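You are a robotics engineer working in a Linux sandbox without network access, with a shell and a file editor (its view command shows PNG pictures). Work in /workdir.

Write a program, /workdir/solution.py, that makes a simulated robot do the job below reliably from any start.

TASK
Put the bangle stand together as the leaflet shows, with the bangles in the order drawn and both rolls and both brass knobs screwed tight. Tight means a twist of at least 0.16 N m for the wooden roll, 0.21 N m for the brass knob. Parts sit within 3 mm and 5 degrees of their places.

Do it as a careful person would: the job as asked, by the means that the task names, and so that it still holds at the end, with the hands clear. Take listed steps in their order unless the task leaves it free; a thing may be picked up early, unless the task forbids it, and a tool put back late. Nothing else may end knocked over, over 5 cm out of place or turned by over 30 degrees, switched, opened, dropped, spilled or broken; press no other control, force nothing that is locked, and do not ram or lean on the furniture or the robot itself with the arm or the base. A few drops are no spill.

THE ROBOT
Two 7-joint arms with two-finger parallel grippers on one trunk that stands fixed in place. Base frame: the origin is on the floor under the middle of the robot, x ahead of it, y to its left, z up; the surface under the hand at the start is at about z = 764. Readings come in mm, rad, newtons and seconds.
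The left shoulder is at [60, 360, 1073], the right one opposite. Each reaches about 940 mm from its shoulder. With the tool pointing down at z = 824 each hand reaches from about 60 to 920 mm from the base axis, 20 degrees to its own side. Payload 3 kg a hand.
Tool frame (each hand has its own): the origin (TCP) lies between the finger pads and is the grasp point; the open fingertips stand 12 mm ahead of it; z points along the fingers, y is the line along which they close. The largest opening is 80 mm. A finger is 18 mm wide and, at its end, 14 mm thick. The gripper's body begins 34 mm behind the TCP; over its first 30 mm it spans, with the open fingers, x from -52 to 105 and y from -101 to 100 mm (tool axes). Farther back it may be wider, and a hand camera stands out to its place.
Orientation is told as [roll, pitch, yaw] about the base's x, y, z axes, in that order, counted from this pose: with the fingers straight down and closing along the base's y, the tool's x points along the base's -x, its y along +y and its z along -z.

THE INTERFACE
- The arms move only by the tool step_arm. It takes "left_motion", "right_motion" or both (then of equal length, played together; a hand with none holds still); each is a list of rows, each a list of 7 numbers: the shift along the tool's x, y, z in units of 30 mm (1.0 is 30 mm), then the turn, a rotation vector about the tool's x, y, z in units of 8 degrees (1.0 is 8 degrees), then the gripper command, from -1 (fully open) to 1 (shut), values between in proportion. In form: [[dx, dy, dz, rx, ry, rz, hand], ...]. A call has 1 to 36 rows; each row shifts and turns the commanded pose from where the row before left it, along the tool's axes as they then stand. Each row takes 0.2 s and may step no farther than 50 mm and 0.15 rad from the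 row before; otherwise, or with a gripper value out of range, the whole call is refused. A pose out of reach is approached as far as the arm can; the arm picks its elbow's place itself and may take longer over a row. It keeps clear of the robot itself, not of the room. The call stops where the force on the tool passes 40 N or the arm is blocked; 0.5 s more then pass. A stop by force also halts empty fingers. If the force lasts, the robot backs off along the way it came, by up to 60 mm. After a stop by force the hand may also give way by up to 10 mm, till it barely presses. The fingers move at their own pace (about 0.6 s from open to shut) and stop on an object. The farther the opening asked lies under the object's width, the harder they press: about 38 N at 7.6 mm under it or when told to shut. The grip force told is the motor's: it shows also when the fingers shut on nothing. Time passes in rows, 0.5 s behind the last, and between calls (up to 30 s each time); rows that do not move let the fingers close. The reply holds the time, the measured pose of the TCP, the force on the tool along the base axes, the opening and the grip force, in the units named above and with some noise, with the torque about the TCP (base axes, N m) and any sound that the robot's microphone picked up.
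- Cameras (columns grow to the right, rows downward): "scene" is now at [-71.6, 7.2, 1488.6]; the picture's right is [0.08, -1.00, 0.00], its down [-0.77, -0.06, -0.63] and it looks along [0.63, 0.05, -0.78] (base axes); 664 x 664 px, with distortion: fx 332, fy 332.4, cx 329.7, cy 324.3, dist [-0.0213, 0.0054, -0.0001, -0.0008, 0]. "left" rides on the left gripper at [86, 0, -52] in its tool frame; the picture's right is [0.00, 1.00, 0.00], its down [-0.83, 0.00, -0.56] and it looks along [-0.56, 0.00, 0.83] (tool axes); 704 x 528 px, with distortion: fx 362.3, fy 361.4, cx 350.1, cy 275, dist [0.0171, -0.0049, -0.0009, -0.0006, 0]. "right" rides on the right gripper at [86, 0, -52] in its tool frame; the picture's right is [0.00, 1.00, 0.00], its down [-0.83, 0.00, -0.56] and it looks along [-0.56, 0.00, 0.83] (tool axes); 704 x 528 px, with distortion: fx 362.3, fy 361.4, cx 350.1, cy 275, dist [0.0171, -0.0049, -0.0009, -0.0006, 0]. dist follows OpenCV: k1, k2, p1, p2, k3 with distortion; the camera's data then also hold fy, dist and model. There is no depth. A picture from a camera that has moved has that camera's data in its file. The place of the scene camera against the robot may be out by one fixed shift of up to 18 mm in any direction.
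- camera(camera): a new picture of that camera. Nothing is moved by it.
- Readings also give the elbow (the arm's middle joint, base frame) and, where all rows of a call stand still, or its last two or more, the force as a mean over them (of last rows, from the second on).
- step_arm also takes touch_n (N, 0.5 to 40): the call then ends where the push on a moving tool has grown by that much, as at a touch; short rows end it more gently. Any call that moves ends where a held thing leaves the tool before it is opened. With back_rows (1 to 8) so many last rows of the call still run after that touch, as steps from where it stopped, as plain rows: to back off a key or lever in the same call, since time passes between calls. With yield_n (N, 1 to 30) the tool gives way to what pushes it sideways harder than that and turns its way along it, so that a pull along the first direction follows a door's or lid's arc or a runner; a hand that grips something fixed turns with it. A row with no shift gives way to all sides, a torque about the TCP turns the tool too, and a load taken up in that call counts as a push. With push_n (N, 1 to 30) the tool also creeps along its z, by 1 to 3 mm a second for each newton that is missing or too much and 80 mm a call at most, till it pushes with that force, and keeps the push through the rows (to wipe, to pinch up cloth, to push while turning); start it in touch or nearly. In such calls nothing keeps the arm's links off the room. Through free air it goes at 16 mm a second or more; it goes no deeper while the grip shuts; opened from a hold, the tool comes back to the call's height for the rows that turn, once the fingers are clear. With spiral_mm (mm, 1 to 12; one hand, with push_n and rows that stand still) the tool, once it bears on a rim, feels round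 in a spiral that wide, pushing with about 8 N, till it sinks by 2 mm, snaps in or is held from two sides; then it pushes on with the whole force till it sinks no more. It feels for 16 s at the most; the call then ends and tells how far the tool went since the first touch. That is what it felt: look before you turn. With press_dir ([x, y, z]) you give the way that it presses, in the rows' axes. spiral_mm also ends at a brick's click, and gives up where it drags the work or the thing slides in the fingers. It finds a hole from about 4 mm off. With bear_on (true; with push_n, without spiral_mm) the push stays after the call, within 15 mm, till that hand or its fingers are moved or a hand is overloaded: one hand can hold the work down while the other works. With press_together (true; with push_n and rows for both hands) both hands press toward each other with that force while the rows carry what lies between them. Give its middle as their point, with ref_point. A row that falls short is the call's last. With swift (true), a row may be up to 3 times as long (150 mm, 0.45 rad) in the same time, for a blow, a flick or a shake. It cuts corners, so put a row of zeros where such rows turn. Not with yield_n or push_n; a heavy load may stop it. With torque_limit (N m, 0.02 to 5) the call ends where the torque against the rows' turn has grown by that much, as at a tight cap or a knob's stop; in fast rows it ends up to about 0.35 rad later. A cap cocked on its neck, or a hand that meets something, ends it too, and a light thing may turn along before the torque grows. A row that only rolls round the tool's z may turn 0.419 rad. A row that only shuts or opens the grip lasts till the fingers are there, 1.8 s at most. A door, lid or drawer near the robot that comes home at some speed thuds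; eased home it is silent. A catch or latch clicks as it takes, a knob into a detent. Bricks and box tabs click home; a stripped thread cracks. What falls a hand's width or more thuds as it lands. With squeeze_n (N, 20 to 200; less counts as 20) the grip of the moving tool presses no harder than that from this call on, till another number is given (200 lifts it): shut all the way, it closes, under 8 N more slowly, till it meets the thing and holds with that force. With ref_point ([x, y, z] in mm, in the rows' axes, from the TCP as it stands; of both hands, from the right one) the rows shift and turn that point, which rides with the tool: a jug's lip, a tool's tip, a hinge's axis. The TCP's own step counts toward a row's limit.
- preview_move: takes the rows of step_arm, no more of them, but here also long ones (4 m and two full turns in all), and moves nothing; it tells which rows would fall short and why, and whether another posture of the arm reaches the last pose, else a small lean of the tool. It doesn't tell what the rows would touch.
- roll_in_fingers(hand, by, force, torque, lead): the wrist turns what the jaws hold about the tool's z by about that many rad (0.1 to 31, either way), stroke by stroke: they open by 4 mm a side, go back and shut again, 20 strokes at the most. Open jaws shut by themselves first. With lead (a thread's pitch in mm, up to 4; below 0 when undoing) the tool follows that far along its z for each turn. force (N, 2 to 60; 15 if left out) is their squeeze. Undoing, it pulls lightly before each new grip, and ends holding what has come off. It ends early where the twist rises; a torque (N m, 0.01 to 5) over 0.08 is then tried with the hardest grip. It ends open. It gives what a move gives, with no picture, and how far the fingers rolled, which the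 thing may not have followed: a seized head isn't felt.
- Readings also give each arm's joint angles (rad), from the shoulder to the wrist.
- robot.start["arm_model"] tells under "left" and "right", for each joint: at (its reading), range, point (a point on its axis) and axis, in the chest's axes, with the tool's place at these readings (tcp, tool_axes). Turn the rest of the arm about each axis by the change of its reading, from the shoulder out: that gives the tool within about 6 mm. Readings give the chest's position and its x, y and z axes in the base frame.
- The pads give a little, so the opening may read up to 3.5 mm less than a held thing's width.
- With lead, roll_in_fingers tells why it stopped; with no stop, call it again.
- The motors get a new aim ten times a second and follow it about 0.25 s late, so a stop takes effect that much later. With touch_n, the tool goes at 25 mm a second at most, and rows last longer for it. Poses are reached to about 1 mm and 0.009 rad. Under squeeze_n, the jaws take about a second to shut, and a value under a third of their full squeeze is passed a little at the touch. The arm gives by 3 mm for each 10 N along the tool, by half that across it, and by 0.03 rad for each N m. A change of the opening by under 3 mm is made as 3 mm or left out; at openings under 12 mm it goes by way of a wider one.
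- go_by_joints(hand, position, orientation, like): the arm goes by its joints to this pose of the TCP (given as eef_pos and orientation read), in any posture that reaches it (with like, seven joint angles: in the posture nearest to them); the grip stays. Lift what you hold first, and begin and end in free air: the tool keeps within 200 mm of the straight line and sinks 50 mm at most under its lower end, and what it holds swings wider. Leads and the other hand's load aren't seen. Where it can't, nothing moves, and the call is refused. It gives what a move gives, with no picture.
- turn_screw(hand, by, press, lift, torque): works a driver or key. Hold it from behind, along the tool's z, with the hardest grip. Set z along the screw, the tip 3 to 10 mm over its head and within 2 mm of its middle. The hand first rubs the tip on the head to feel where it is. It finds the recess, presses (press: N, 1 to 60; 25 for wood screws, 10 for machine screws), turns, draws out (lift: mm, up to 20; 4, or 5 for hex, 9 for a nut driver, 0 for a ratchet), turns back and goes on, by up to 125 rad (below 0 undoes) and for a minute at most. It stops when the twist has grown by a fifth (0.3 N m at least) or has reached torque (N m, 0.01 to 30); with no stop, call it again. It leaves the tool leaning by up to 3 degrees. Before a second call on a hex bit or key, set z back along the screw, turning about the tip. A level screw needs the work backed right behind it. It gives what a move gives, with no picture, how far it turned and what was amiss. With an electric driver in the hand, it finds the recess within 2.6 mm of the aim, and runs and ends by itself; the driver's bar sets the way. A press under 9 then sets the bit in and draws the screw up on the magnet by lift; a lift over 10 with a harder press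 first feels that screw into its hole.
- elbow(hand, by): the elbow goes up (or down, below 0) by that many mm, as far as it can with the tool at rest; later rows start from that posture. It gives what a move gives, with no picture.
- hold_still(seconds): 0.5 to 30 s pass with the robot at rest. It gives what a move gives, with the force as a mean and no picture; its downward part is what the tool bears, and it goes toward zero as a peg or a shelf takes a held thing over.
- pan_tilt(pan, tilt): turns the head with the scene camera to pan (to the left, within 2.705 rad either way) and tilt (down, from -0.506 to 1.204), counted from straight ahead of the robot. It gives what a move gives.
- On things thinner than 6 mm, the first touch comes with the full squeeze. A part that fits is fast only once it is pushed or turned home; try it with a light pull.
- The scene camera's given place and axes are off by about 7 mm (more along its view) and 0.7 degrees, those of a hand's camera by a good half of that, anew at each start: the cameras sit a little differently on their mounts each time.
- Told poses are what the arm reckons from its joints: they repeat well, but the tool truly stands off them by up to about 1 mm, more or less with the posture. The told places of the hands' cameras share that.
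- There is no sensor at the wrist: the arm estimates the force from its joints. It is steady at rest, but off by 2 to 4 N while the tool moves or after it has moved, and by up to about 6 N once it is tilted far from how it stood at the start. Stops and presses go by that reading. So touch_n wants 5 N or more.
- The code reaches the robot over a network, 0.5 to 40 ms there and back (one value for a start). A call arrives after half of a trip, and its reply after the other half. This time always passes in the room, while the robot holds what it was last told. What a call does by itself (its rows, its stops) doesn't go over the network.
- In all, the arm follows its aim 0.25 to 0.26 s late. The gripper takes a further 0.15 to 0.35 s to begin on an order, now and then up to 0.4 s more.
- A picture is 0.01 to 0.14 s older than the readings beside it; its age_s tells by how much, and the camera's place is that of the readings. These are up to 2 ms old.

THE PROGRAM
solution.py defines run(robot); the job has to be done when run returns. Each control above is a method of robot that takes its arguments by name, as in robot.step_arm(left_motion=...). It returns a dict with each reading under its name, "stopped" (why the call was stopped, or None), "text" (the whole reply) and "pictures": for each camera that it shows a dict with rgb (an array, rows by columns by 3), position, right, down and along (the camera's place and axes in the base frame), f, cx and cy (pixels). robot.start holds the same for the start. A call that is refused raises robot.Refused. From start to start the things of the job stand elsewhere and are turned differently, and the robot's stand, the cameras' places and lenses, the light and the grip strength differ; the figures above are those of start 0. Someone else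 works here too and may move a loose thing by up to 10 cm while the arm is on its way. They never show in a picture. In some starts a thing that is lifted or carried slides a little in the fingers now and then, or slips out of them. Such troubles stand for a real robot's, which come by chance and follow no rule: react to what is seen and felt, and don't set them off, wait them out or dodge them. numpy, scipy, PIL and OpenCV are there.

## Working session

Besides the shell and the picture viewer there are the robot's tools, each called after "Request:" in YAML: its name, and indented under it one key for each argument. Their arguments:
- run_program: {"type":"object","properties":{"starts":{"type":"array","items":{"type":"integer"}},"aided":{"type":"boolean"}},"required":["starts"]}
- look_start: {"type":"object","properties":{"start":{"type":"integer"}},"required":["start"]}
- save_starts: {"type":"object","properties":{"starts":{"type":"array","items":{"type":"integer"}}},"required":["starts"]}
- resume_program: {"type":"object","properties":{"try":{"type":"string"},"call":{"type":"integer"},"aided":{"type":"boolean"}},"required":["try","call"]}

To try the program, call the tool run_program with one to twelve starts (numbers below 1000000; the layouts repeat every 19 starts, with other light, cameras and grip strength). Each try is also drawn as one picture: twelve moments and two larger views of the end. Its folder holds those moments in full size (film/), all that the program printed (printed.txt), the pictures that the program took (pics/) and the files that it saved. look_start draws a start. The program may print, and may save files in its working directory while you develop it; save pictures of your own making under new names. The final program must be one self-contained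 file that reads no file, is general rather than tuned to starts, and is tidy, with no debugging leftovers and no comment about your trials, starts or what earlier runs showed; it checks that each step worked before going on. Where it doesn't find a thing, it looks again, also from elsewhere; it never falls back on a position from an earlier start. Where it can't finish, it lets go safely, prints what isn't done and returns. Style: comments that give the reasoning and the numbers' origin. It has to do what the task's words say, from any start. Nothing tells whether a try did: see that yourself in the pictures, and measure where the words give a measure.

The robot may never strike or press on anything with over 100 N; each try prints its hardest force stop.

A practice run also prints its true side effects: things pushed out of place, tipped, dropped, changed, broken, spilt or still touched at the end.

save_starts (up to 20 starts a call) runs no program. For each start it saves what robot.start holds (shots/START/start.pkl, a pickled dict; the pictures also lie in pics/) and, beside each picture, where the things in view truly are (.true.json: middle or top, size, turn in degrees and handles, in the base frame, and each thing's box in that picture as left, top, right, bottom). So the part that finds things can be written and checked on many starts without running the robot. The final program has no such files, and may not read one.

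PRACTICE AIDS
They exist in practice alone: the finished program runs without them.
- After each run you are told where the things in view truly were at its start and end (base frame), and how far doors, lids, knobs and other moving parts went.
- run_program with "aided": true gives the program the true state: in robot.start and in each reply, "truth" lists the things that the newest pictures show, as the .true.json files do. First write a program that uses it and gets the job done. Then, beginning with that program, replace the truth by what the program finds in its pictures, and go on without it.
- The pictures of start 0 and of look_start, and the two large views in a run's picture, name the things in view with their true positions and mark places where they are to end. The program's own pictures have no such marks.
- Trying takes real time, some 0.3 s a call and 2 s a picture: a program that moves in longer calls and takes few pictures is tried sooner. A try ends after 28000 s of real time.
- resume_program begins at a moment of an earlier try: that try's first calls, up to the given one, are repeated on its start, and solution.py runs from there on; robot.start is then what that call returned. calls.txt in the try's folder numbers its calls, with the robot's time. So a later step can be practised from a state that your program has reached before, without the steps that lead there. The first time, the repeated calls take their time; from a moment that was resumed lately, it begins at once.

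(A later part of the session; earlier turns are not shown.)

Request:
run_program:
  starts: [263,264,250,254]
  aided: true

```text
start 263: the program ran to its end; ended at 959 s after 626 calls; force stops 0; side effects: none; picture: runs/025_start263/film.png
truly, at the start (base frame, mm): bangle stand base middle [545.0, -30.0, 789.0], turned -90.0 degrees; top bar middle [687.0, -29.0, 779.0], turned 45.0 degrees; red bangle middle [560.0, -210.0, 780.0], turned -90.0 degrees; yellow bangle middle [470.0, 245.0, 780.0], turned -90.0 degrees; green bangle middle [450.0, -354.0, 780.0], turned 69.0 degrees; blue bangle middle [560.0, 150.0, 780.0], turned -90.0 degrees; white bangle middle [316.0, -276.0, 771.0], turned -89.0 degrees; purple bangle middle [565.0, 245.0, 780.0], turned -90.0 degrees; wooden roll middle [719.0, 90.0, 794.0], turned -79.0 degrees; wooden roll middle [700.0, -182.0, 794.0], turned -32.0 degrees; brass knob middle [655.0, 220.0, 783.0], turned -90.0 degrees; brass knob middle [655.0, -280.0, 783.0], turned -90.0 degrees; bangle stand leaflet middle [907.0, 72.0, 897.0], turned -83.0 degrees; bangle stand kit board middle [580.0, -30.0, 768.0], turned -90.0 degrees; rubber mallet middle [660.0, -500.0, 793.0], turned 6.0 degrees; blue cloth middle [800.0, 445.0, 776.0], its own corners [[755.0, 493.0, 767.0], [751.0, 484.0, 773.0], [735.0, 474.0, 773.0], [753.0, 492.0, 785.0]], 29% lying open
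truly, at the end (base frame, mm): bangle stand base middle [545.0, -30.0, 789.0], turned -89.0 degrees; top bar middle [688.0, -29.0, 779.0], turned 45.0 degrees; red bangle middle [544.0, 29.0, 800.0], turned -122.0 degrees; yellow bangle middle [544.0, 28.0, 814.0], turned -169.0 degrees; green bangle middle [451.0, -354.0, 780.0], turned 69.0 degrees; blue bangle middle [546.0, -89.0, 800.0], turned -140.0 degrees; white bangle middle [546.0, -88.0, 814.0], turned -27.0 degrees; purple bangle middle [566.0, 245.0, 780.0], turned -90.0 degrees; wooden roll middle [544.0, 28.0, 838.0], turned -163.0 degrees; wooden roll middle [546.0, -88.0, 838.0], turned 118.0 degrees; brass knob middle [656.0, 220.0, 783.0], turned -90.0 degrees; brass knob middle [656.0, -280.0, 783.0], turned -90.0 degrees; yellow t-shirt middle [376.0, -678.0, 775.0], its own corners (two of the hem, then the upper outer ends) [[486.0, -650.0, 777.0], [485.0, -725.0, 772.0], [406.0, -744.0, 773.0], [405.0, -614.0, 775.0]], the middle of its top edge [488.0, -673.0, 773.0], 29% lying open
truly, parts that move: right tool box catch turns from 0 (shut) to 100 (open) degrees: 0 at the start, 0 to 0 on the way, 0 at the end
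The left roll took twists of 0.32 0.37 N m.
Trying again, as the roll slipped out of the fingers.
The right roll took twists of 0.43 0.34 N m.
Trying again, as no grip fits the green bangle.
Trying again, as no grip fits the green bangle.
Trying again, as no grip fits the green bangle.
Trying again, as no grip fits the green bangle.
Trying again, as no grip fits the green bangle.
Trying again, as no grip fits the green bangle.
Trying again, as no grip fits the green bangle.
Not done: left green bangle, right purple bangle, top bar, left knob, right knob, left centring of the bangles, right centring of the bangles

start 264: the program ran to its end; ended at 1452 s after 1125 calls; force stops 0; side effects: none; picture: runs/025_start264/film.png
truly, at the start (base frame, mm): bangle stand base middle [645.0, -80.0, 789.0], turned -90.0 degrees; top bar middle [812.0, -120.0, 779.0], turned 112.0 degrees; red bangle middle [660.0, -260.0, 780.0], turned -90.0 degrees; yellow bangle middle [570.0, 195.0, 780.0], turned -90.0 degrees; green bangle middle [587.0, -425.0, 780.0], turned -74.0 degrees; blue bangle middle [660.0, 100.0, 780.0], turned -90.0 degrees; white bangle middle [530.0, -241.0, 780.0], turned -45.0 degrees; purple bangle middle [665.0, 195.0, 780.0], turned -90.0 degrees; wooden roll middle [757.0, 35.0, 794.0], turned -68.0 degrees; wooden roll middle [797.0, -267.0, 794.0], turned 11.0 degrees; brass knob middle [755.0, 170.0, 783.0], turned -90.0 degrees; brass knob middle [755.0, -330.0, 783.0], turned -90.0 degrees; bangle stand kit board middle [680.0, -80.0, 768.0], turned -90.0 degrees
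truly, at the end (base frame, mm): bangle stand base middle [648.0, -79.0, 789.0], turned -90.0 degrees; top bar middle [647.0, -79.0, 865.0], turned 90.0 degrees; red bangle middle [647.0, -22.0, 800.0], turned -131.0 degrees; yellow bangle middle [648.0, -21.0, 814.0], turned -158.0 degrees; green bangle middle [648.0, -20.0, 828.0], turned -52.0 degrees; blue bangle middle [647.0, -136.0, 800.0], turned -59.0 degrees; white bangle middle [648.0, -136.0, 814.0], turned 26.0 degrees; purple bangle middle [647.0, -136.0, 828.0], turned -169.0 degrees; wooden roll middle [648.0, -21.0, 838.0], turned -118.0 degrees; wooden roll middle [647.0, -137.0, 838.0], turned 49.0 degrees; brass knob middle [648.0, -21.0, 882.0], turned -38.0 degrees; brass knob middle [647.0, -137.0, 882.0], turned 96.0 degrees; yellow t-shirt middle [476.0, -728.0, 775.0], its own corners (two of the hem, then the upper outer ends) [[586.0, -700.0, 777.0], [585.0, -775.0, 772.0], [506.0, -794.0, 773.0], [505.0, -664.0, 775.0]], the middle of its top edge [588.0, -723.0, 773.0], 29% lying open
truly, parts that move: right tool box catch turns from 0 (shut) to 100 (open) degrees: 0 at the start, 0 to 0 on the way, 0 at the end
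The left roll took twists of 0.47 0.37 N m.
The right roll took twists of 0.44 0.38 N m.
The left knob took twists of 0.16 0.49 0.29 N m.
The right knob took twists of 0.32 0.15 0.38 N m.

start 250: the program ran to its end; ended at 1682 s after 1265 calls; force stops 0; side effects: none; picture: runs/025_start250/film.png
truly, at the start (base frame, mm): bangle stand base middle [545.0, 20.0, 789.0], turned -90.0 degrees; top bar middle [693.0, -10.0, 779.0], turned 71.0 degrees; red bangle middle [560.0, -160.0, 780.0], turned -90.0 degrees; yellow bangle middle [470.0, 295.0, 780.0], turned -90.0 degrees; green bangle middle [414.0, -331.0, 780.0], turned 75.0 degrees; blue bangle middle [560.0, 200.0, 780.0], turned -90.0 degrees; white bangle middle [414.0, -176.0, 780.0], turned -11.0 degrees; purple bangle middle [565.0, 295.0, 780.0], turned -90.0 degrees; wooden roll middle [727.0, 236.0, 794.0], turned -61.0 degrees; wooden roll middle [655.0, -145.0, 817.0], turned -90.0 degrees; brass knob middle [655.0, 270.0, 783.0], turned -90.0 degrees; brass knob middle [655.0, -230.0, 783.0], turned -90.0 degrees; bangle stand kit board middle [580.0, 20.0, 768.0], turned -90.0 degrees; bangle stand leaflet middle [892.0, 131.0, 897.0], turned -91.0 degrees; blue cloth middle [800.0, 495.0, 776.0], its own corners [[755.0, 543.0, 767.0], [751.0, 534.0, 773.0], [735.0, 524.0, 773.0], [753.0, 542.0, 785.0]], 29% lying open; rubber mallet middle [660.0, -450.0, 793.0], turned 6.0 degrees
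truly, at the end (base frame, mm): bangle stand base middle [549.0, 22.0, 789.0], turned -92.0 degrees; top bar middle [549.0, 23.0, 865.0], turned 88.0 degrees; red bangle middle [550.0, 80.0, 800.0], turned -137.0 degrees; yellow bangle middle [550.0, 80.0, 814.0], turned -166.0 degrees; green bangle middle [551.0, 80.0, 828.0], turned 178.0 degrees; blue bangle middle [547.0, -36.0, 800.0], turned -131.0 degrees; white bangle middle [547.0, -37.0, 814.0], turned 52.0 degrees; purple bangle middle [547.0, -36.0, 828.0], turned -176.0 degrees; wooden roll middle [551.0, 80.0, 838.0], turned -140.0 degrees; wooden roll middle [547.0, -36.0, 838.0], turned 113.0 degrees; brass knob middle [551.0, 80.0, 882.0], turned -13.0 degrees; brass knob middle [547.0, -36.0, 882.0], turned 107.0 degrees; yellow t-shirt middle [376.0, -628.0, 775.0], its own corners (two of the hem, then the upper outer ends) [[486.0, -600.0, 777.0], [485.0, -675.0, 772.0], [406.0, -694.0, 773.0], [406.0, -564.0, 775.0]], the middle of its top edge [488.0, -623.0, 773.0], 29% lying open; right tool box catch middle [638.0, -627.0, 896.0], turned to 0.0 degrees (shut 0.0, open 100.0)
truly, parts that move: right tool box catch turns from 0 (shut) to 100 (open) degrees: 0 at the start, 0 to 0 on the way, 0 at the end
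Trying again, as the roll met something where it was to be set down.
The left roll took twists of 0.28 0.5 N m.
The right roll took twists of 0.25 0.34 N m.
Trying again, as the knob slipped out of the fingers.
The left knob took twists of 0.35 0.45 N m.
The right knob took twists of 0.38 0.19 0.4 N m.

start 254: the program ran to its end; ended at 1541 s after 1168 calls; force stops 0; side effects: none; picture: runs/025_start254/film.png
truly, at the start (base frame, mm): bangle stand base middle [594.0, -72.0, 789.0], turned -89.0 degrees; top bar middle [738.0, -104.0, 779.0], turned 49.0 degrees; red bangle middle [613.0, -252.0, 780.0], turned -89.0 degrees; yellow bangle middle [512.0, 201.0, 780.0], turned -89.0 degrees; green bangle middle [530.0, -379.0, 780.0], turned -168.0 degrees; blue bangle middle [605.0, 108.0, 780.0], turned -89.0 degrees; white bangle middle [484.0, -250.0, 780.0], turned -103.0 degrees; purple bangle middle [607.0, 203.0, 780.0], turned -89.0 degrees; wooden roll middle [709.0, 49.0, 794.0], turned -141.0 degrees; wooden roll middle [769.0, -259.0, 794.0], turned -13.0 degrees; brass knob middle [698.0, 180.0, 783.0], turned -89.0 degrees; brass knob middle [709.0, -320.0, 783.0], turned -89.0 degrees; bangle stand kit board middle [629.0, -72.0, 768.0], turned -89.0 degrees; bangle stand leaflet middle [928.0, 19.0, 897.0], turned -88.0 degrees; rubber mallet middle [710.0, -550.0, 793.0], turned 6.0 degrees; right tool box catch middle [688.0, -727.0, 896.0], turned to 0.0 degrees (shut 0.0, open 100.0)
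truly, at the end (base frame, mm): bangle stand base middle [599.0, -75.0, 789.0], turned -91.0 degrees; top bar middle [599.0, -75.0, 865.0], turned 89.0 degrees; red bangle middle [600.0, -17.0, 800.0], turned -130.0 degrees; yellow bangle middle [601.0, -18.0, 814.0], turned -162.0 degrees; green bangle middle [601.0, -19.0, 828.0], turned -147.0 degrees; blue bangle middle [598.0, -133.0, 800.0], turned -69.0 degrees; white bangle middle [598.0, -133.0, 814.0], turned -35.0 degrees; purple bangle middle [598.0, -132.0, 828.0], turned -171.0 degrees; wooden roll middle [600.0, -17.0, 838.0], turned -103.0 degrees; wooden roll middle [598.0, -133.0, 838.0], turned 48.0 degrees; brass knob middle [600.0, -17.0, 882.0], turned -45.0 degrees; brass knob middle [598.0, -133.0, 882.0], turned 104.0 degrees; yellow t-shirt middle [427.0, -727.0, 775.0], its own corners (two of the hem, then the upper outer ends) [[536.0, -700.0, 777.0], [535.0, -775.0, 772.0], [456.0, -794.0, 773.0], [456.0, -664.0, 775.0]], the middle of its top edge [538.0, -723.0, 773.0], 29% lying open
truly, parts that move: right tool box catch turns from 0 (shut) to 100 (open) degrees: 0 at the start, 0 to 0 on the way, 0 at the end
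Trying again, as the roll met something where it was to be set down.
The left roll took twists of 0.44 0.34 N m.
The right roll took twists of 0.33 0.41 N m.
The left knob took twists of 0.27 0.38 N m.
The right knob took twists of 0.35 0.44 N m.
```

```bash
cd /workdir; ls runs | tail -20; wc -l dev/*.py solution.py; grep -n "PRINT\|STEP\|DONE" runs/025_start263/log.txt | cut -c1-200 | tail -50
```

```text
018_start222
019_start217
019_start218
019_start224
019_start227
020_start227
021_start227
022_start227
023_start228
023_start234
023_start235
023_start239
024_start240
024_start242
024_start244
024_start245
025_start250
025_start254
025_start263
025_start264
   177 dev/a_geo.py
    81 dev/b_shapes.py
   216 dev/c_fit.py
    29 dev/cal1.py
    29 dev/cal2.py
     7 dev/cam.py
   272 dev/d_see.py
    32 dev/dims.py
    27 dev/dims2.py
   191 dev/e_arm.py
     9 dev/ed.py
    18 dev/ex1.py
    29 dev/ex2.py
    15 dev/ex3.py
    27 dev/ex4.py
    74 dev/ex5.py
    51 dev/ex6.py
    36 dev/ex7.py
    34 dev/ex8.py
   239 dev/f_plan.py
   661 dev/g_job.py
    17 dev/lay.py
    61 dev/lib0.py
    51 dev/lib1.py
    15 dev/mont.py
    38 dev/off.py
    13 dev/rv.py
    13 dev/sq.py
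    11 dev/t1.py
    11 dev/t10.py
    12 dev/t11.py
    10 dev/t12.py
    20 dev/t13.py
    74 dev/t14.py
    25 dev/t15.py
    10 dev/t16.py
    28 dev/t17.py
     9 dev/t18.py
     8 dev/t2.py
    18 dev/t3.py
    24 dev/t4.py
    12 dev/t5.py
    22 dev/t6.py
    20 dev/t7.py
    26 dev/t8.py
    11 dev/t9.py
    17 dev/x_drop.py
    13 dev/x_flip.py
     3 dev/y_survey.py
   104 dev/z_dev.py
  1954 solution.py
  4904 total
24:[22 34] STEP roll left real 187
237:[162 242] PRINT The left roll took twists of 0.32 0.37 N m.
238:[162 242] DONE base@[549.3, -32.8, 787.8] lean0.1 err[1.3, 1.2, -1.2] tilt0 yaw-91.0 | roll@[550.2, 25.3, 836.3] lean0.1 err[2.2, 1.3, -1.7] tilt0 yaw-164.0
239:[162 242] STEP roll right real 738
283:[184 281] PRINT Trying again, as the roll slipped out of the fingers.
304:[203 307] STEP roll right real 916
506:[337 505] PRINT The right roll took twists of 0.43 0.34 N m.
507:[337 505] DONE base@[543.9, -29.1, 788.0] lean0.2 err[-1.1, 0.9, -1.0] tilt0 yaw-89.0 | roll@[545.0, -87.0, 836.6] lean0.2 err[-1.0, 1.0, -1.4] tilt0 yaw118.0
508:[337 505] STEP red bangle left real 1662
570:[373 542] DONE base@[544.6, -29.7, 788.0] lean0.1 err[-0.4, 0.3, -1.0] tilt0 yaw-89.0 | red bangle@[543.4, 28.3, 799.0] lean0.1 err[-0.6, -0.7, -1.0] tilt0 yaw-122.0
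571:[373 542] STEP blue bangle right real 1763
687:[436 620] DONE base@[544.0, -28.7, 789.6] lean0.2 err[-1.0, 1.3, 0.6] tilt0 yaw-89.0 | blue bangle@[545.2, -86.7, 800.5] lean0.2 err[-0.8, 2.3, 0.5] tilt0 yaw-140.0
688:[436 620] STEP yellow bangle left real 1956
749:[466 655] DONE base@[544.8, -30.0, 788.8] lean0.1 err[-0.2, -0.0, -0.2] tilt0 yaw-89.0 | yellow bangle@[544.2, 28.0, 813.8] lean0.1 err[0.2, -0.0, -0.2] tilt0 yaw-169.0
750:[466 655] STEP white bangle right real 2044
855:[525 731] DONE base@[543.6, -28.7, 789.4] lean0.2 err[-1.4, 1.3, 0.4] tilt0 yaw-89.0 | white bangle@[544.8, -86.8, 814.2] lean0.2 err[-1.2, 1.2, 0.2] tilt0 yaw-27.0
856:[525 731] STEP green bangle left real 2237
859:[525 731] PRINT Trying again, as no grip fits the green bangle.
880:[544 757] STEP green bangle left real 2321
883:[544 757] PRINT Trying again, as no grip fits the green bangle.
902:[561 802] STEP green bangle left real 2436
905:[561 802] PRINT Trying again, as no grip fits the green bangle.
923:[577 844] STEP green bangle left real 2543
926:[577 844] PRINT Trying again, as no grip fits the green bangle.
944:[593 888] STEP green bangle left real 2648
947:[593 888] PRINT Trying again, as no grip fits the green bangle.
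966:[610 926] STEP green bangle left real 2737
969:[610 926] PRINT Trying again, as no grip fits the green bangle.
987:[626 959] STEP green bangle left real 2829
990:[626 959] PRINT Trying again, as no grip fits the green bangle.
991:[626 959] PRINT Not done: left green bangle, right purple bangle, top bar, left knob, right knob, left centring of the bangles, right centring of the bangles
```

```bash
cd /workdir/dev; cat f_plan.py
```

```text
# ---------------------------------------------------------------- planning grips and ways

# For each kind: its width between the fingers, and the heights over its underside at which the TCP
# may take it. The first is for fitting it: the fingertips stay 3 mm over the underside of flat
# parts, and the palm 5 mm over the roll's stud.
WIDTH = {'roll': 42, 'bangle': 59, 'bar': 32, 'knob': 28}
GRIP_HEIGHTS = {'roll': (60, 48, 36, 24, 12), 'bangle': (15,), 'bar': (15,), 'knob': (15.5, 7)}
HOVER = 80
# To slide a part, the fingertips press on it this far apart.
PRESS_GAP = 12

# The tool's pose, the part's pose in the closed hand, the opening before, the width held, and
# whether the part can be put on the stand in this grip.
Grip = collections.namedtuple('Grip', 'tool hold opening width fitting')
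# The part goes on to the stand, unless it is to be set down in a stance or slid along by a shift.
Plan = collections.namedtuple('Plan', 'arm part grip stance shift', defaults=(None, None))


def box_distance(points, boxes):
    """How near the points come to any of these boxes (below 0: how deep one is inside)."""
    low, high = np.float32(boxes.min(1)), np.float32(boxes.max(1))
    points = points[((points > low.min(0) - 25) & (points < high.max(0) + 25)).all(1)]
    if not len(points):
        return 25
    outside = np.maximum(low - points[:, None], points[:, None] - high)
    return min(25, (np.linalg.norm(outside.clip(0), axis=2) + np.minimum(outside.max(2), 0)).min())


def cheapest(options, extra):
    """Gives (cost, option) in the order of cost plus extra cost, reckoning the extra only where needed."""
    waiting = []
    for number, (cost, option) in enumerate(sorted(options, key=lambda each: each[0]) + [(np.inf, None)]):
        while waiting and waiting[0][0] <= cost:
            yield heapq.heappop(waiting)[::2]
        if cost == np.inf:
            return
        total = cost + extra(option)
        if total < np.inf:
            heapq.heappush(waiting, (total, number, option))


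class Planner:
    """Finds grips and ways for one part among everything else that is in the room now."""

    def __init__(self, room, part=None, points=None):
        self.room, self.part = room, part
        self.points = room.obstacles(part) if points is None else points

    def near(self, frame, radius):
        return self.points[np.linalg.norm(self.points[:, :2] - np.float32(frame[:2, 3]), axis=1) < radius]

    def headroom(self, tool, boxes):
        corners = apply(tool, boxes.reshape(-1, 3))
        return (corners[:, 2] - self.room.ground(corners, 3)).min()

    def crowding(self, tool, opening, frame=None):
        """The cost of the open hand coming straight down to a pose, round the part if that lies at a frame."""
        boxes, others, least = hand_boxes(opening), self.near(tool, 300), 25
        if self.headroom(tool, boxes) < 2:
            return np.inf
        for rise in (0, 12, 28, 50, HOVER):
            back = inverse(raised(tool, rise))
            least = min(least, box_distance(apply(back, others), boxes))
            if least < 1 or frame is not None and box_distance(apply(back @ frame, self.part.shape.skin), boxes) < 0.5:
                return np.inf
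        return ramp(-least, -15, -3)

    def plain_grips(self):
        """(cost, the tool's pose, the width, whether it is the fitting grip) with the part between the pads."""
        kind, frame = self.part.kind, self.part.frame
        axis = frame[:3, 2]
        lying = abs(axis[2]) < 0.7
        if kind == 'bar':
            anchors = [(y, spin) for y in (0, -30, 30, -60, 60) for spin in (90, 270)]
        else:
            # The spins are counted so that two of them close the fingers level round a lying part.
            level = heading(np.cross(Z, axis) @ frame[:3, :3]) / DEG if lying else 0
            anchors = [(0, level + spin) for spin in range(0, 360, 15)]
        for (y, spin), pitch, height in itertools.product(anchors, range(-165, 181, 15), GRIP_HEIGHTS[kind]):
            # The nearer the middle a part is taken, the less it swings in the fingers.
            off_middle = abs(y) / 100 + lying * abs(height - self.part.shape.middle[2] + 3) / 60
            yield (off_middle, frame @ pointing_down((0, y, height), spin * DEG, pitch * DEG), WIDTH[kind],
                   (y, pitch, height) == (0, 0, GRIP_HEIGHTS[kind][0]) and not lying)
        if kind == 'roll' and lying:
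            # In a tight place a roll can be taken by its stud, 3 mm from its end face ...
            for (_, spin), pitch in itertools.product(anchors, (-90, 90)):
                yield 1.5, frame @ pointing_down((0, 0, ROLL_BODY + 12), spin * DEG, pitch * DEG), 2 * STUD_RADIUS, False
            # ... or by its two ends, the fingertips stopping 2 mm short of the stud.
            for half, pitch in itertools.product((0, np.pi), range(-60, 61, 15)):
                tool = pointing_down(self.part.middle, heading(axis) + np.pi / 2 + half, pitch * DEG)
                yield 2, tool @ pose(-(14 + STUD_RADIUS) * Z), ROLL_BODY, False

    def grips(self):
        """(cost, Grip) for all ways to take the part that keep the fingertips off the ground."""
        for cost, tool, width, fitting in self.plain_grips():
            tilt, sideways = np.arccos(np.clip(-tool[2, 2], -1, 1)), abs(tool[2, 1])
            if tilt > (62 if self.part.kind in ('roll', 'knob') else 35) * DEG or sideways > 0.35:
                continue
            opening = opening_for(width)
            lift = max(0, 2.5 - self.headroom(tool, hand_boxes(opening)[:2]))
            if lift < 5:
                cost, tool = cost + lift / 4 + 3 * sideways + tilt / 2, raised(tool, lift)
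                hold = inverse(tool) @ self.part.frame
                yield cost, Grip(tool, hold, opening, width, fitting)
                # A hand that stands aside with its fingers wide open draws the part out of a tight place.
                for aside in (opening - 80, 80 - opening) if opening < 60 else ():
                    yield cost + 1.5, Grip(tool @ pose(aside / 2 * Y), hold, 80, width, fitting)

    def picks(self, arms, extra):
        """(cost, (arm, grip)) for the grips that fit, cheapest first; extra(arm, grip) adds to the cost."""
        options = []
        for (cost, grip), arm in itertools.product(self.grips(), arms):
            total, hover = cost + extra(arm, grip), raised(grip.tool, HOVER)
            if total < np.inf:
                distance, angle = mismatch(arm.tool, hover)
                way = min(distance, 100) / 400 + angle / 12
                options.append((total + way + max(arm.strain(grip.tool), arm.strain(hover)), (arm, grip)))
        return cheapest(options, lambda option: self.crowding(option[1].tool, option[1].opening, self.part.frame))

    def spots(self, arms, seat, stance):
        """(cost, frame) for setting the part down in a stance so that it can be taken on to its seat."""
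        board, shape = self.room.board, self.part.shape
        tree = cKDTree(self.points[:, :2])
        # The board is known to be bare and level, and so is the strip of table just before it.
        places = apply(board.frame, box([*range(-135, 140, 15), -215, -235], range(-330, 331, 15), (0,)))
        places[:, 2] = self.room.ground(places)
        free = tree.query(places[:, :2])[0]
        costs = (np.exp(-(free - 45) / 15) + 0.3 * ~board.covers(places)
                 + np.linalg.norm(places - seat[:3, 3], axis=1) / 400)
        chosen = []
        for cost, place in sorted(zip(costs, places), key=lambda each: each[0]):
            if len(chosen) < 14 and all(np.linalg.norm(place - other) > 44 for _, other in chosen):
                chosen.append((cost, place))
        stance = shifted(stance, -apply(stance, shape.middle) * [1, 1, 0])
        stance = raised(stance, -apply(stance, shape.corners)[:, 2].min())
        upright = lean(stance) < 0.7
        # A lying part is taken next at 45 degrees over its top end, an upright one from above.
        height = GRIP_HEIGHTS[self.part.kind][0 if upright else 1] * Z
        opening, spots = opening_for(WIDTH[self.part.kind]), []
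        for (cost, place), yaw in itertools.product(chosen, range(0, 360, 15)):
            frame = pose(place, yaw * DEG * Z) @ stance
            cloud = apply(frame, shape.skin[::4])
            if tree.query(cloud[:, :2])[0].min() < 10 or np.ptp(self.room.ground(cloud, 4) + self.room.ground(cloud, -4)):
                continue
            at = apply(frame, height)
            if upright:
                then = min(arm.strain(arm.upright(at, 0)) + arm.strain(arm.upright(seat[:3, 3] + 40 * Z, 0)) for arm in arms)
            else:
                tool = pointing_down(at, heading(frame[:3, 2]), 45 * DEG)
                then = min(arm.strain(tool) for arm in arms) + min(self.crowding(tool, opening), 3)
            spots.append((cost + min(then, 5), frame))
        return spots

    def places(self, arm, hold, width, spots):
        """(cost, the tool's pose) for setting the held part down at one of the spots, cheapest first."""
        # A round part is the same at any spin, so it is laid down with the side up that the hand is on.
        back = inverse(hold @ pose(turn=heading(hold[2, :3]) * Z * (self.part.kind != 'bar')))
        tools = [(cost, frame @ back) for cost, frame in spots]
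        options = [(cost + max(arm.strain(tool), arm.strain(raised(tool, HOVER))), tool)
                   for cost, tool in tools if tool[2, 2] < -0.4]
        # The hold is measured to about 1.5 mm; should the fingertips be that much lower, they only touch first.
        return cheapest(options, lambda tool: self.crowding(raised(tool, 1.5), opening_for(width)))

    def shifts(self, arms):
        """(cost, shift) for sliding the bar to where it can be gripped, cheapest first."""
        frame, corners = self.part.frame, box(*zip(self.part.shape.low, self.part.shape.high))[None]
        others = self.near(frame, 300)

        def gap(shift):
            return box_distance(apply(inverse(shifted(frame, shift)), others), corners)

        def then(shift):
            moved = Part(self.part.kind, shifted(frame, shift))
            # The bar must brush nothing on its way and keep its middle 25 mm from any step in the ground.
            grounds = [self.room.ground(moved.middle, margin) for margin in (-25, 25)]
            if (min(gap(shift * share) for share in np.linspace(0.1, 1, 10)) < min(5, gap(0) - 1)
                    or np.ptp(grounds) or grounds[0] > self.room.ground(self.part.middle)):
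                return np.inf
            picks = Planner(self.room, moved, self.points).picks(arms, lambda _, grip: 0.5 * (not grip.fitting))
            return next(picks, [np.inf])[0]

        bearings = heading(frame[:3, 0]) + np.arange(0, 360, 22.5) * DEG
        return cheapest([(length / 60, length * np.array([np.cos(bearing), np.sin(bearing), 0]))
                         for length in (30, 60, 100, 150) for bearing in bearings], then)

    def presses(self, arms, shift):
        """(cost, (arm, grip)) for setting the fingertips on the bar's top and going along by a shift."""
        options, fingers = [], hand_boxes(PRESS_GAP)[:2].reshape(-1, 3)
        for y, yaw, pitch in itertools.product((0, -30, 30, -73, 73), range(0, 360, 30), (0, -15, 15, -30, 30)):
            # The fingers' lowest edge starts 2 mm over the bar.
            tool = pointing_down((0, 0, 0), yaw * DEG, pitch * DEG)
            corners = apply(tool, fingers)
            edge = corners[corners[:, 2] < corners[:, 2].min() + 0.1].mean(0)
            tool = shifted(tool, apply(self.part.frame, (0, y, BAR_HEIGHT + 2)) - edge)
            options += [(abs(y) / 150 + abs(pitch) / 100 + max(arm.strain(tool), arm.strain(shifted(tool, shift))),
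                         (arm, Grip(tool, None, PRESS_GAP, None, False))) for arm in arms]
        return cheapest(options, lambda option: sum(
            self.crowding(shifted(option[1].tool, share * shift), PRESS_GAP, shifted(self.part.frame, share * shift))
            for share in np.linspace(0, 1, 6)) / 3)

    def detour(self, arm, start, goal):
        """Poses by which a held part goes round the stand, as one shouldn't carry a thing over the work."""
        base, straight = self.room.base, arm.path(start, goal, 10)
        if base.covers(np.array([start[:3, 3], goal[:3, 3]]), 40).all() or apart(start, goal) < 60:
            return []
        # The posts stand 50 mm out from the base. A mm over any thing counts as much as six over bare ground.
        posts = apply(base.frame, box((-100, 100), (-160, -STUD_Y, STUD_Y, 160), (0,)))
        tree, routes = cKDTree(self.points[:, :2]), []
        for route in itertools.chain(*(itertools.permutations(posts, count) for count in range(3))):
            line = np.array([start[:3, 3], *route, goal[:3, 3]]) * [1, 1, 0]
            lengths = np.cumsum(np.linalg.norm(np.diff(line, axis=0), axis=1))
            over = tree.query(along([line], 10)[0][:, :2], distance_upper_bound=25)[0] < 25
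            tools = [straight[int((len(straight) - 1) * length / lengths[-1])] for length in lengths[:-1]]
            tools = [pose([*post[:2], tool[2, 3]], tool[:3, :3]) for post, tool in zip(route, tools)]
            if all(arm.strain(raised(tool, rise)) < 0.7 for tool in tools for rise in (0, HOVER)):
                routes.append((lengths[-1] + 50 * over.sum() + 40 * len(route), tools))
        return min(routes, key=lambda each: each[0])[1]

    def way(self, arm, start, goal, hold=None):
        """The corners of the lowest way from start to goal that passes 15 mm clear of everything."""
        boxes = hand_boxes(arm.opening if hold is None else arm.taken.width)
        bodies = [(np.eye(4), boxes)]
        if hold is not None:
            bodies.append((hold, box(*zip(self.part.shape.low, self.part.shape.high))[None]))

        def clear(tool):
            return all(box_distance(apply(inverse(tool @ offset), self.near(tool, 330)), corners) > 15
                       and self.headroom(tool @ offset, corners) > 15 for offset, corners in bodies)

        if np.less(mismatch(start, goal), (12, 0.15)).all():
            return [goal]
        stops = [start, *([] if hold is None else self.detour(arm, start, goal)), goal]
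        for height in range(int(min(start[2, 3], goal[2, 3])), 1120, 12):
            corners = [raised(tool, max(0, height - tool[2, 3])) for tool in stops]
            if all(map(clear, [tool for a, b in zip(corners, corners[1:]) for tool in arm.path(a, b, 20, 0.2)][:-1])):
                break
        return [corner for corner in corners if min(mismatch(corner, end)[0] for end in (start, goal)) > 1] + [goal]
```

```bash
cd /workdir/dev; sed -n 1,330p g_job.py
```

```text
# ---------------------------------------------------------------- the job

Step = collections.namedtuple('Step', 'name where seat')


def steps_of_leaflet():
    """The leaflet's steps, with each part's seat in the base's frame."""
    sides = {'left': STUD_Y, 'right': -STUD_Y}
    bangles = [('red', 'blue'), ('yellow', 'white'), ('green', 'purple')]
    layers = [(('roll', 'roll'), BASE_HEIGHT)] + [
        ([f'{colour} bangle' for colour in pair], BASE_HEIGHT + layer * BANGLE_HEIGHT) for layer, pair in enumerate(bangles)]
    steps = [Step(name, side, pose((0, sides[side], z))) for names, z in layers for name, side in zip(names, sides)]
    return (steps + [Step('bar', 'top', pose((BASE_HEIGHT + ROLL_BODY) * Z))]
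            + [Step('knob', side, pose((0, y, BASE_HEIGHT + ROLL_BODY + BAR_HEIGHT))) for side, y in sides.items()])


def stud_tip(step):
    """How far the stud that a step's part goes on stands over that part's seat."""
    return BASE_HEIGHT + (BASE_STUD if step.name == 'roll' else ROLL_LENGTH) - step.seat[2, 3]


# A held part is carried this far over the stud's tip.
CLEAR = 18
UPRIGHT, LYING = np.eye(4), on_its_side(0, 0)
# The twists that the task asks for (N m), and what is added for the error of the arm's torque reading.
TIGHT, TWIST_DOUBT = {'roll': 0.16, 'knob': 0.21}, 0.05
# The fingers sink by up to 3 mm under the push; from this height they touch neither stud nor bar.
SCREW_HEIGHT = {'roll': 60.5, 'knob': 17}
# A stroke runs between these rolls of the wrist, which keep 0.65 rad from the last joint's ends.
STROKE = 2.2
# A part sinks on its stud until the threads meet: four turns before it is home for a roll, six for a knob.
PITCH, TURNS = 1.25, {'roll': 4, 'knob': 6}
# From so far to either side of a seat the camera sees the studs past the held part and the fingers.
ASIDE = {'roll': 35, 'bangle': 8, 'bar': 66, 'knob': 30}
# A hole finds its stud from about 2 mm off. After a miss the aim is moved about, in the tool's x and y.
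AIMS = [(0, 0, 0), (-1.5, 0, 0), (1.5, 0, 0), (0, 1.5, 0), (0, -1.5, 0)]
# To reach round the bangles on the stand the hand leans 66 degrees, its TCP 6 mm short of the roll's axis.
# From these heights over the base the pads cover the lower two bangles and the upper two, while
# the hand keeps about 3 mm from base, roll and bar.
PINCHES = [pointing_down((-6, 0, height), np.pi, 66 * DEG) for height in (17, 28)]
STAND_OFF = shifted(PINCHES[0], (-80, 0, 30))
# The pictures measure a bangle's place to about 0.7 mm; this keeps it within the 3 mm allowed.
CENTRED = 2.2


class Job:
    def __init__(self, robot):
        self.robot, self.room = robot, Room()
        self.arms = [Arm(robot, 'left'), Arm(robot, 'right')]
        self.surveys = 0
        # How far the pending part has been screwed.
        self.screwed = 0
        # Where the base stood at first, and a part that was on its way to its seat but is not seen there.
        self.home = self.missed = None

    # ------------------------------------------------------------ moving and looking

    def travel(self, arm, goal):
        self.make_room_for(arm)
        for corner in Planner(self.room, arm.held).way(arm, arm.aim, goal, arm.hold if arm.held else None):
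            arm.go(corner)

    def park(self, arm):
        if mismatch(arm.tool, arm.rest)[0] > 20:
            corners = [raised(arm.aim, max(0, arm.rest[2, 3] - arm.aim[2, 3])), arm.rest]
            if self.room.board:
                corners = Planner(self.room).way(arm, arm.aim, arm.rest)
            for corner in corners:
                arm.go(corner)
            arm.raise_elbow()

    def make_room_for(self, arm):
        self.park(self.arms[self.arms[0] is arm])

    def survey(self):
        """Each hand looks down on its half of the table and ahead to the back, from other places each time."""
        x, y = self.room.board.middle[:2] if self.room.board else (640, -20)
        dx, dy = [(0, 0), (-60, 50), (30, -70)][self.surveys % 3]
        self.surveys += 1
        views = []
        for arm in self.arms:
            self.park(arm)
        for arm in self.arms:
            arm.fingers(80)
            for ahead, aside, pitch in ((x - 55, 215, 34), (min(x + 95, 700), 170, 12)):
                tools = [pointing_down((ahead + dx - back, y + arm.side * (aside + dy), 1080), 0, pitch * DEG)
                         for back in range(0, 250, 10)]
                arm.go(min(tools, key=lambda tool: max(arm.strain(tool), 0.6)))
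                views.append(arm.look())
            arm.go(arm.rest)
        if not self.room.take_in(views):
            raise Trouble('the base is not in sight')
        if self.home is None or apart(self.home, self.room.base.frame) > 40:
            self.home = self.room.base.frame

    def inspect(self, arm, part):
        """Looks at a loose part and its neighbours from just above."""
        view, name, before = arm.look(), part.name, part.frame
        # A lying part may have rolled a little; once it is found, a second fit settles how it lies.
        for shift in (4, 11):
            part.frame = before
            self.room.refine(part, [view], shift, 5)
            if (self.room.refine(part, [view], 3, 4) > (0.6 if part.kind == 'bar' else 0.45)
                    and self.room.name_by_hue(part, [view]) > 0.25 and part.name == name):
                break
        else:
            raise Trouble(f'the {name} is not where it was')
        for other in self.room.loose:
            if other is not part and np.linalg.norm(other.middle - part.middle) < 120:
                before = other.frame
                if not view.inside(view.project(other.cloud)).all() or self.room.refine(other, [view], 3, 3) < 0.5:
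                    other.frame = before

    def see_held(self, arm, view, felt=False):
        """Finds how the part lies in the fingers, which leave it free to slide and to swing about their line.

        If it is felt how far the part sticks out, that is left as it is.
        """
        part, guess = arm.held, view.tool @ arm.hold
        for slide, swing in ((2.5, 4), (8, 14)):
            shifts = slide, 0.4, 0.05 if felt and slide < 8 else slide
            frame, score = fit(part.shape, guess, [view], (*shifts, 0.7, swing, 0.7), view.tool)
            if part.kind == 'knob' and mismatch(guess, frame)[1] < 5 * DEG:
                # A knob is so round that a swing of a few degrees is as likely an error of the fit.
                frame, score = fit(part.shape, guess, [view], (*shifts, 0.1, 0.1, 0.1), view.tool)
            if score > 0.45:
                arm.hold = inverse(view.tool) @ frame
                view.riding.append((part.shape, frame, 1.5))
                return True
        return False

    def see_stand(self, view, about=None):
        """Finds the stand anew; it may have been turned clockwise about a stud that was screwed on."""
        best = None, 0
        for angle in [0] if about is None else np.arange(0, -90, -6) * DEG:
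            result = self.room.fit_stand(spun(self.room.base.frame, angle, about), [view], 3.5)
            best = max(best, result, key=lambda each: each[1])
            if best[1] > 0.5 and angle < 0:
                break
        if best[1] < SEEN:
            raise Trouble('the stand is not where it was')
        self.room.move_stand(best[0])

    # ------------------------------------------------------------ fetching a part

    def over_seat(self, arm, part, hold, step):
        """The spin at which the part best goes on its seat, and the cost of that for the arm."""
        seat, back = self.room.base.frame @ step.seat, inverse(hold)

        def cost(spin):
            tool = raised(seat @ pose(turn=spin * Z), stud_tip(step) + CLEAR) @ back
            if part.kind in TIGHT:
                return arm.strain(arm.upright(tool[:3, 3], 0)) + abs(arm.split(tool)[2] - STROKE) / 10
            return arm.strain(tool) + abs(arm.split(tool)[2]) / 20

        return min((cost(spin), spin) for spin in np.arange(0, 360, 180 if part.kind == 'bar' else 5) * DEG)[::-1]

    def plan_direct(self, part, step):
        """A grip in which the part can go straight on to its seat."""
        seat = raised(self.room.base.frame @ step.seat, stud_tip(step) + CLEAR)
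        onward = {arm: 2 * arm.strain(arm.upright(seat[:3, 3] + GRIP_HEIGHTS[part.kind][0] * Z, 0)) for arm in self.arms}
        picks = Planner(self.room, part).picks(self.arms, lambda arm, grip: onward[arm] if grip.fitting else np.inf)
        for _, (arm, grip) in itertools.islice(picks, 8):
            spin, cost = self.over_seat(arm, part, grip.hold, step)
            self.make_room_for(arm)
            hover = raised(grip.tool, HOVER)
            if cost < np.inf and arm.reaches([hover, grip.tool, hover, seat @ pose(turn=spin * Z) @ inverse(grip.hold)]):
                return Plan(arm, part, grip)
        return None

    def plan_move(self, part, step, stance):
        """A grip in which the part can be set down at a free spot, upright or lying."""
        planner = Planner(self.room, part)

        def tilt_after(_, grip):
            angle = abs(np.pi - lean(grip.hold) - lean(stance))
            return angle / 2 if angle < 62 * DEG else np.inf

        spots, previews = None, 0
        for _, (arm, grip) in itertools.islice(planner.picks(self.arms, tilt_after), 25):
            spots = spots or planner.spots(self.arms, self.room.base.frame @ step.seat, stance)
            places = [place for _, place in itertools.islice(planner.places(arm, grip.hold, grip.width, spots), 2)]
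            if places and previews < 10:
                self.make_room_for(arm)
                previews += 1
                there = [raised(grip.tool, HOVER), grip.tool, raised(grip.tool, HOVER)]
                if arm.reaches(there) and any(arm.reaches(there + [raised(place, HOVER), place]) for place in places):
                    return Plan(arm, part, grip, stance)
        return None

    def plan_slide(self, part):
        """A way to slide the bar out of a place where the hand is too wide to grip it."""
        planner = Planner(self.room, part)
        for _, shift in itertools.islice(planner.shifts(self.arms), 6):
            for _, (arm, grip) in itertools.islice(planner.presses(self.arms, shift), 2):
                self.make_room_for(arm)
                if arm.reaches([raised(grip.tool, HOVER), grip.tool, shifted(grip.tool, shift)]):
                    return Plan(arm, part, grip, shift=shift)
        return None

    def plans(self, step, begun):
        """Ways to get on with a step, the shortest first (None where there is no such way)."""
        base = self.room.base.frame
        parts = sorted((part for part in self.room.loose if part.name == step.name),
                       key=lambda part: (part not in begun, part.middle @ base[:3, 1] * -np.sign(step.seat[1, 3])))
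        if not parts:
            raise Trouble(f'no {step.name} is in sight')
        for part in parts:
            yield self.plan_direct(part, step)
            yield self.plan_move(part, step, UPRIGHT)
            if lean(part.frame) > 1:
                yield self.plan_move(part, step, LYING)
            if part.kind == 'bar':
                yield self.plan_slide(part)
        # No finger fits beside the part: its neighbours have to go first.
        distances = {other: np.linalg.norm(other.middle - parts[0].middle) for other in self.room.loose}
        for other in sorted(distances, key=distances.get)[1:]:
            if distances[other] < 130 and other not in begun:
                yield self.plan_move(other, step, LYING if 1 < lean(other.frame) < 2 else UPRIGHT)

    def fetch(self, step):
        """Gets the step's part straight into a hand that reaches its seat, by way of free spots if need be."""
        inspected, begun = None, []
        for _ in range(14):
            plan = next(filter(None, self.plans(step, begun)), None)
            if not plan:
                raise Trouble(f'no grip fits the {step.name}')
            arm, part, grip, stance, shift = plan
            known = part is inspected and apart(arm.tool, grip.tool) < 40
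            if arm.opening != grip.opening:
                arm.fingers(grip.opening)
            self.travel(arm, raised(grip.tool, HOVER))
            if not known:
                self.inspect(arm, part)
                inspected = part
                continue
            if shift is not None:
                self.slide(arm, part, shift)
            else:
                self.take(arm, part, grip)
                if stance is None:
                    return arm
                self.set_down(arm, step, stance)
            inspected, begun = None, begun + [part]
        raise Trouble(f'the {step.name} does not get nearer to its seat')

    def slide(self, arm, part, shift):
        """Presses on the part and draws it along; the pads hold better on wood than wood on the board."""
        touched = 0 < arm.lower(HOVER + 10) < 14
        if touched:
            arm.play(arm.path(arm.aim, shifted(arm.aim, shift), 5), push_n=8, press_dir=(-arm.aim[2, :3]).tolist())
            part.frame = shifted(part.frame, shift)
        arm.go(raised(arm.tool, HOVER))
        if not touched:
            raise Trouble(f'the fingers did not get onto the {part.name}')

    def take(self, arm, part, grip):
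        left = arm.lower(HOVER)
        if 0 < left < 3:
            arm.go(raised(arm.tool, 1.5))
        if left >= 3 or not arm.grip(grip.width):
            arm.fingers(grip.opening)
            arm.go(raised(grip.tool, HOVER))
            raise Trouble(f'the fingers did not get the {part.name}')
        self.room.loose.remove(part)
        arm.held, arm.hold, arm.taken = part, grip.hold, grip
        arm.go(raised(grip.tool, 35))

    def set_down(self, arm, step, stance):
        """Sets the held part down at a free spot or, if there is none or it is blocked, where it came from."""
        part, width = arm.held, arm.taken.width
        self.see_held(arm, arm.look())
        planner = Planner(self.room, part)
        spots = planner.spots(self.arms, self.room.base.frame @ step.seat, stance)
        places = (tool for _, tool in itertools.islice(planner.places(arm, arm.hold, width, spots), 12))
        tool = next((tool for tool in places if arm.reaches([raised(tool, HOVER), tool])), arm.taken.tool)
        blocked = not self.ground_held(arm, tool)
        if blocked:
            arm.go(raised(arm.tool, 15))
            self.ground_held(arm, arm.taken.tool)
        part.frame = arm.tool @ arm.hold
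        part.frame = self.room.rests(part)[0]
        if lean(part.frame) > 1:
            # Fingers that stay close for a moment keep the part from rolling away.
            arm.release(width - 8)
            arm.wait()
        arm.release(width)
        self.room.loose.append(part)
        arm.go(raised(arm.tool, HOVER))
        if blocked:
            raise Trouble(f'the {part.name} met something where it was to be set down')

    def ground_held(self, arm, tool):
        """Brings the held part down until it touches. Tells whether it did so near the tool's given pose."""
        before = arm.hold
        self.travel(arm, raised(tool, 30))
        if self.see_held(arm, arm.look()) and mismatch(before, arm.hold)[1] < 25 * DEG:
            arm.go(raised(tool @ before @ inverse(arm.hold), 30))
        return arm.lower(34) < 12

    # ------------------------------------------------------------ fitting a part

    def seated(self, arm, step):
        """The tool's pose with the held part on its seat."""
        return self.room.base.frame @ step.seat @ inverse(arm.hold)

    def check_held(self, arm, felt=False):
        """Takes a picture and makes sure that the part is still held as it has to be for fitting."""
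        part, view = arm.held, arm.look()
        if not self.see_held(arm, view, felt):
            raise Trouble(f'the {part.name} cannot be made out in the fingers')
        tcp = inverse(arm.hold)[:3, 3] - GRIP_HEIGHTS[part.kind][0] * Z
        if arm.hold[2, 2] > -np.cos(12 * DEG) or np.hypot(*tcp[:2]) > (20 if part.kind == 'bar' else 6) or not -3 < tcp[2] < 8:
            raise Trouble(f'the {part.name} has slid in the fingers')
        return view

    def line_up(self, arm, step):
        """Finds the held part and its stud in pictures from either side, which together tell the depth."""
        kind, views = arm.held.kind, []
        lookouts = [pose(side * ASIDE[kind] * Y) for side in (1, -1)]
        for lookout in sorted(lookouts, key=lambda each: apart(self.seated(arm, step) @ each, arm.tool)):
            self.travel(arm, raised(self.seated(arm, step), stud_tip(step) + CLEAR) @ lookout)
            views.append(self.check_held(arm))
            self.see_stand(views[-1])
        # The arm's reckoning of its height is off by up to 2 mm, so here the stand's height is left free.
        frame, score = self.room.fit_finished(('base', 'roll') if kind == 'roll' else ('roll',), self.room.base.frame,
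                                              views, (1.5, 1.5, 2, 0.1, 0.1, 1))
        if score > SEEN:
```

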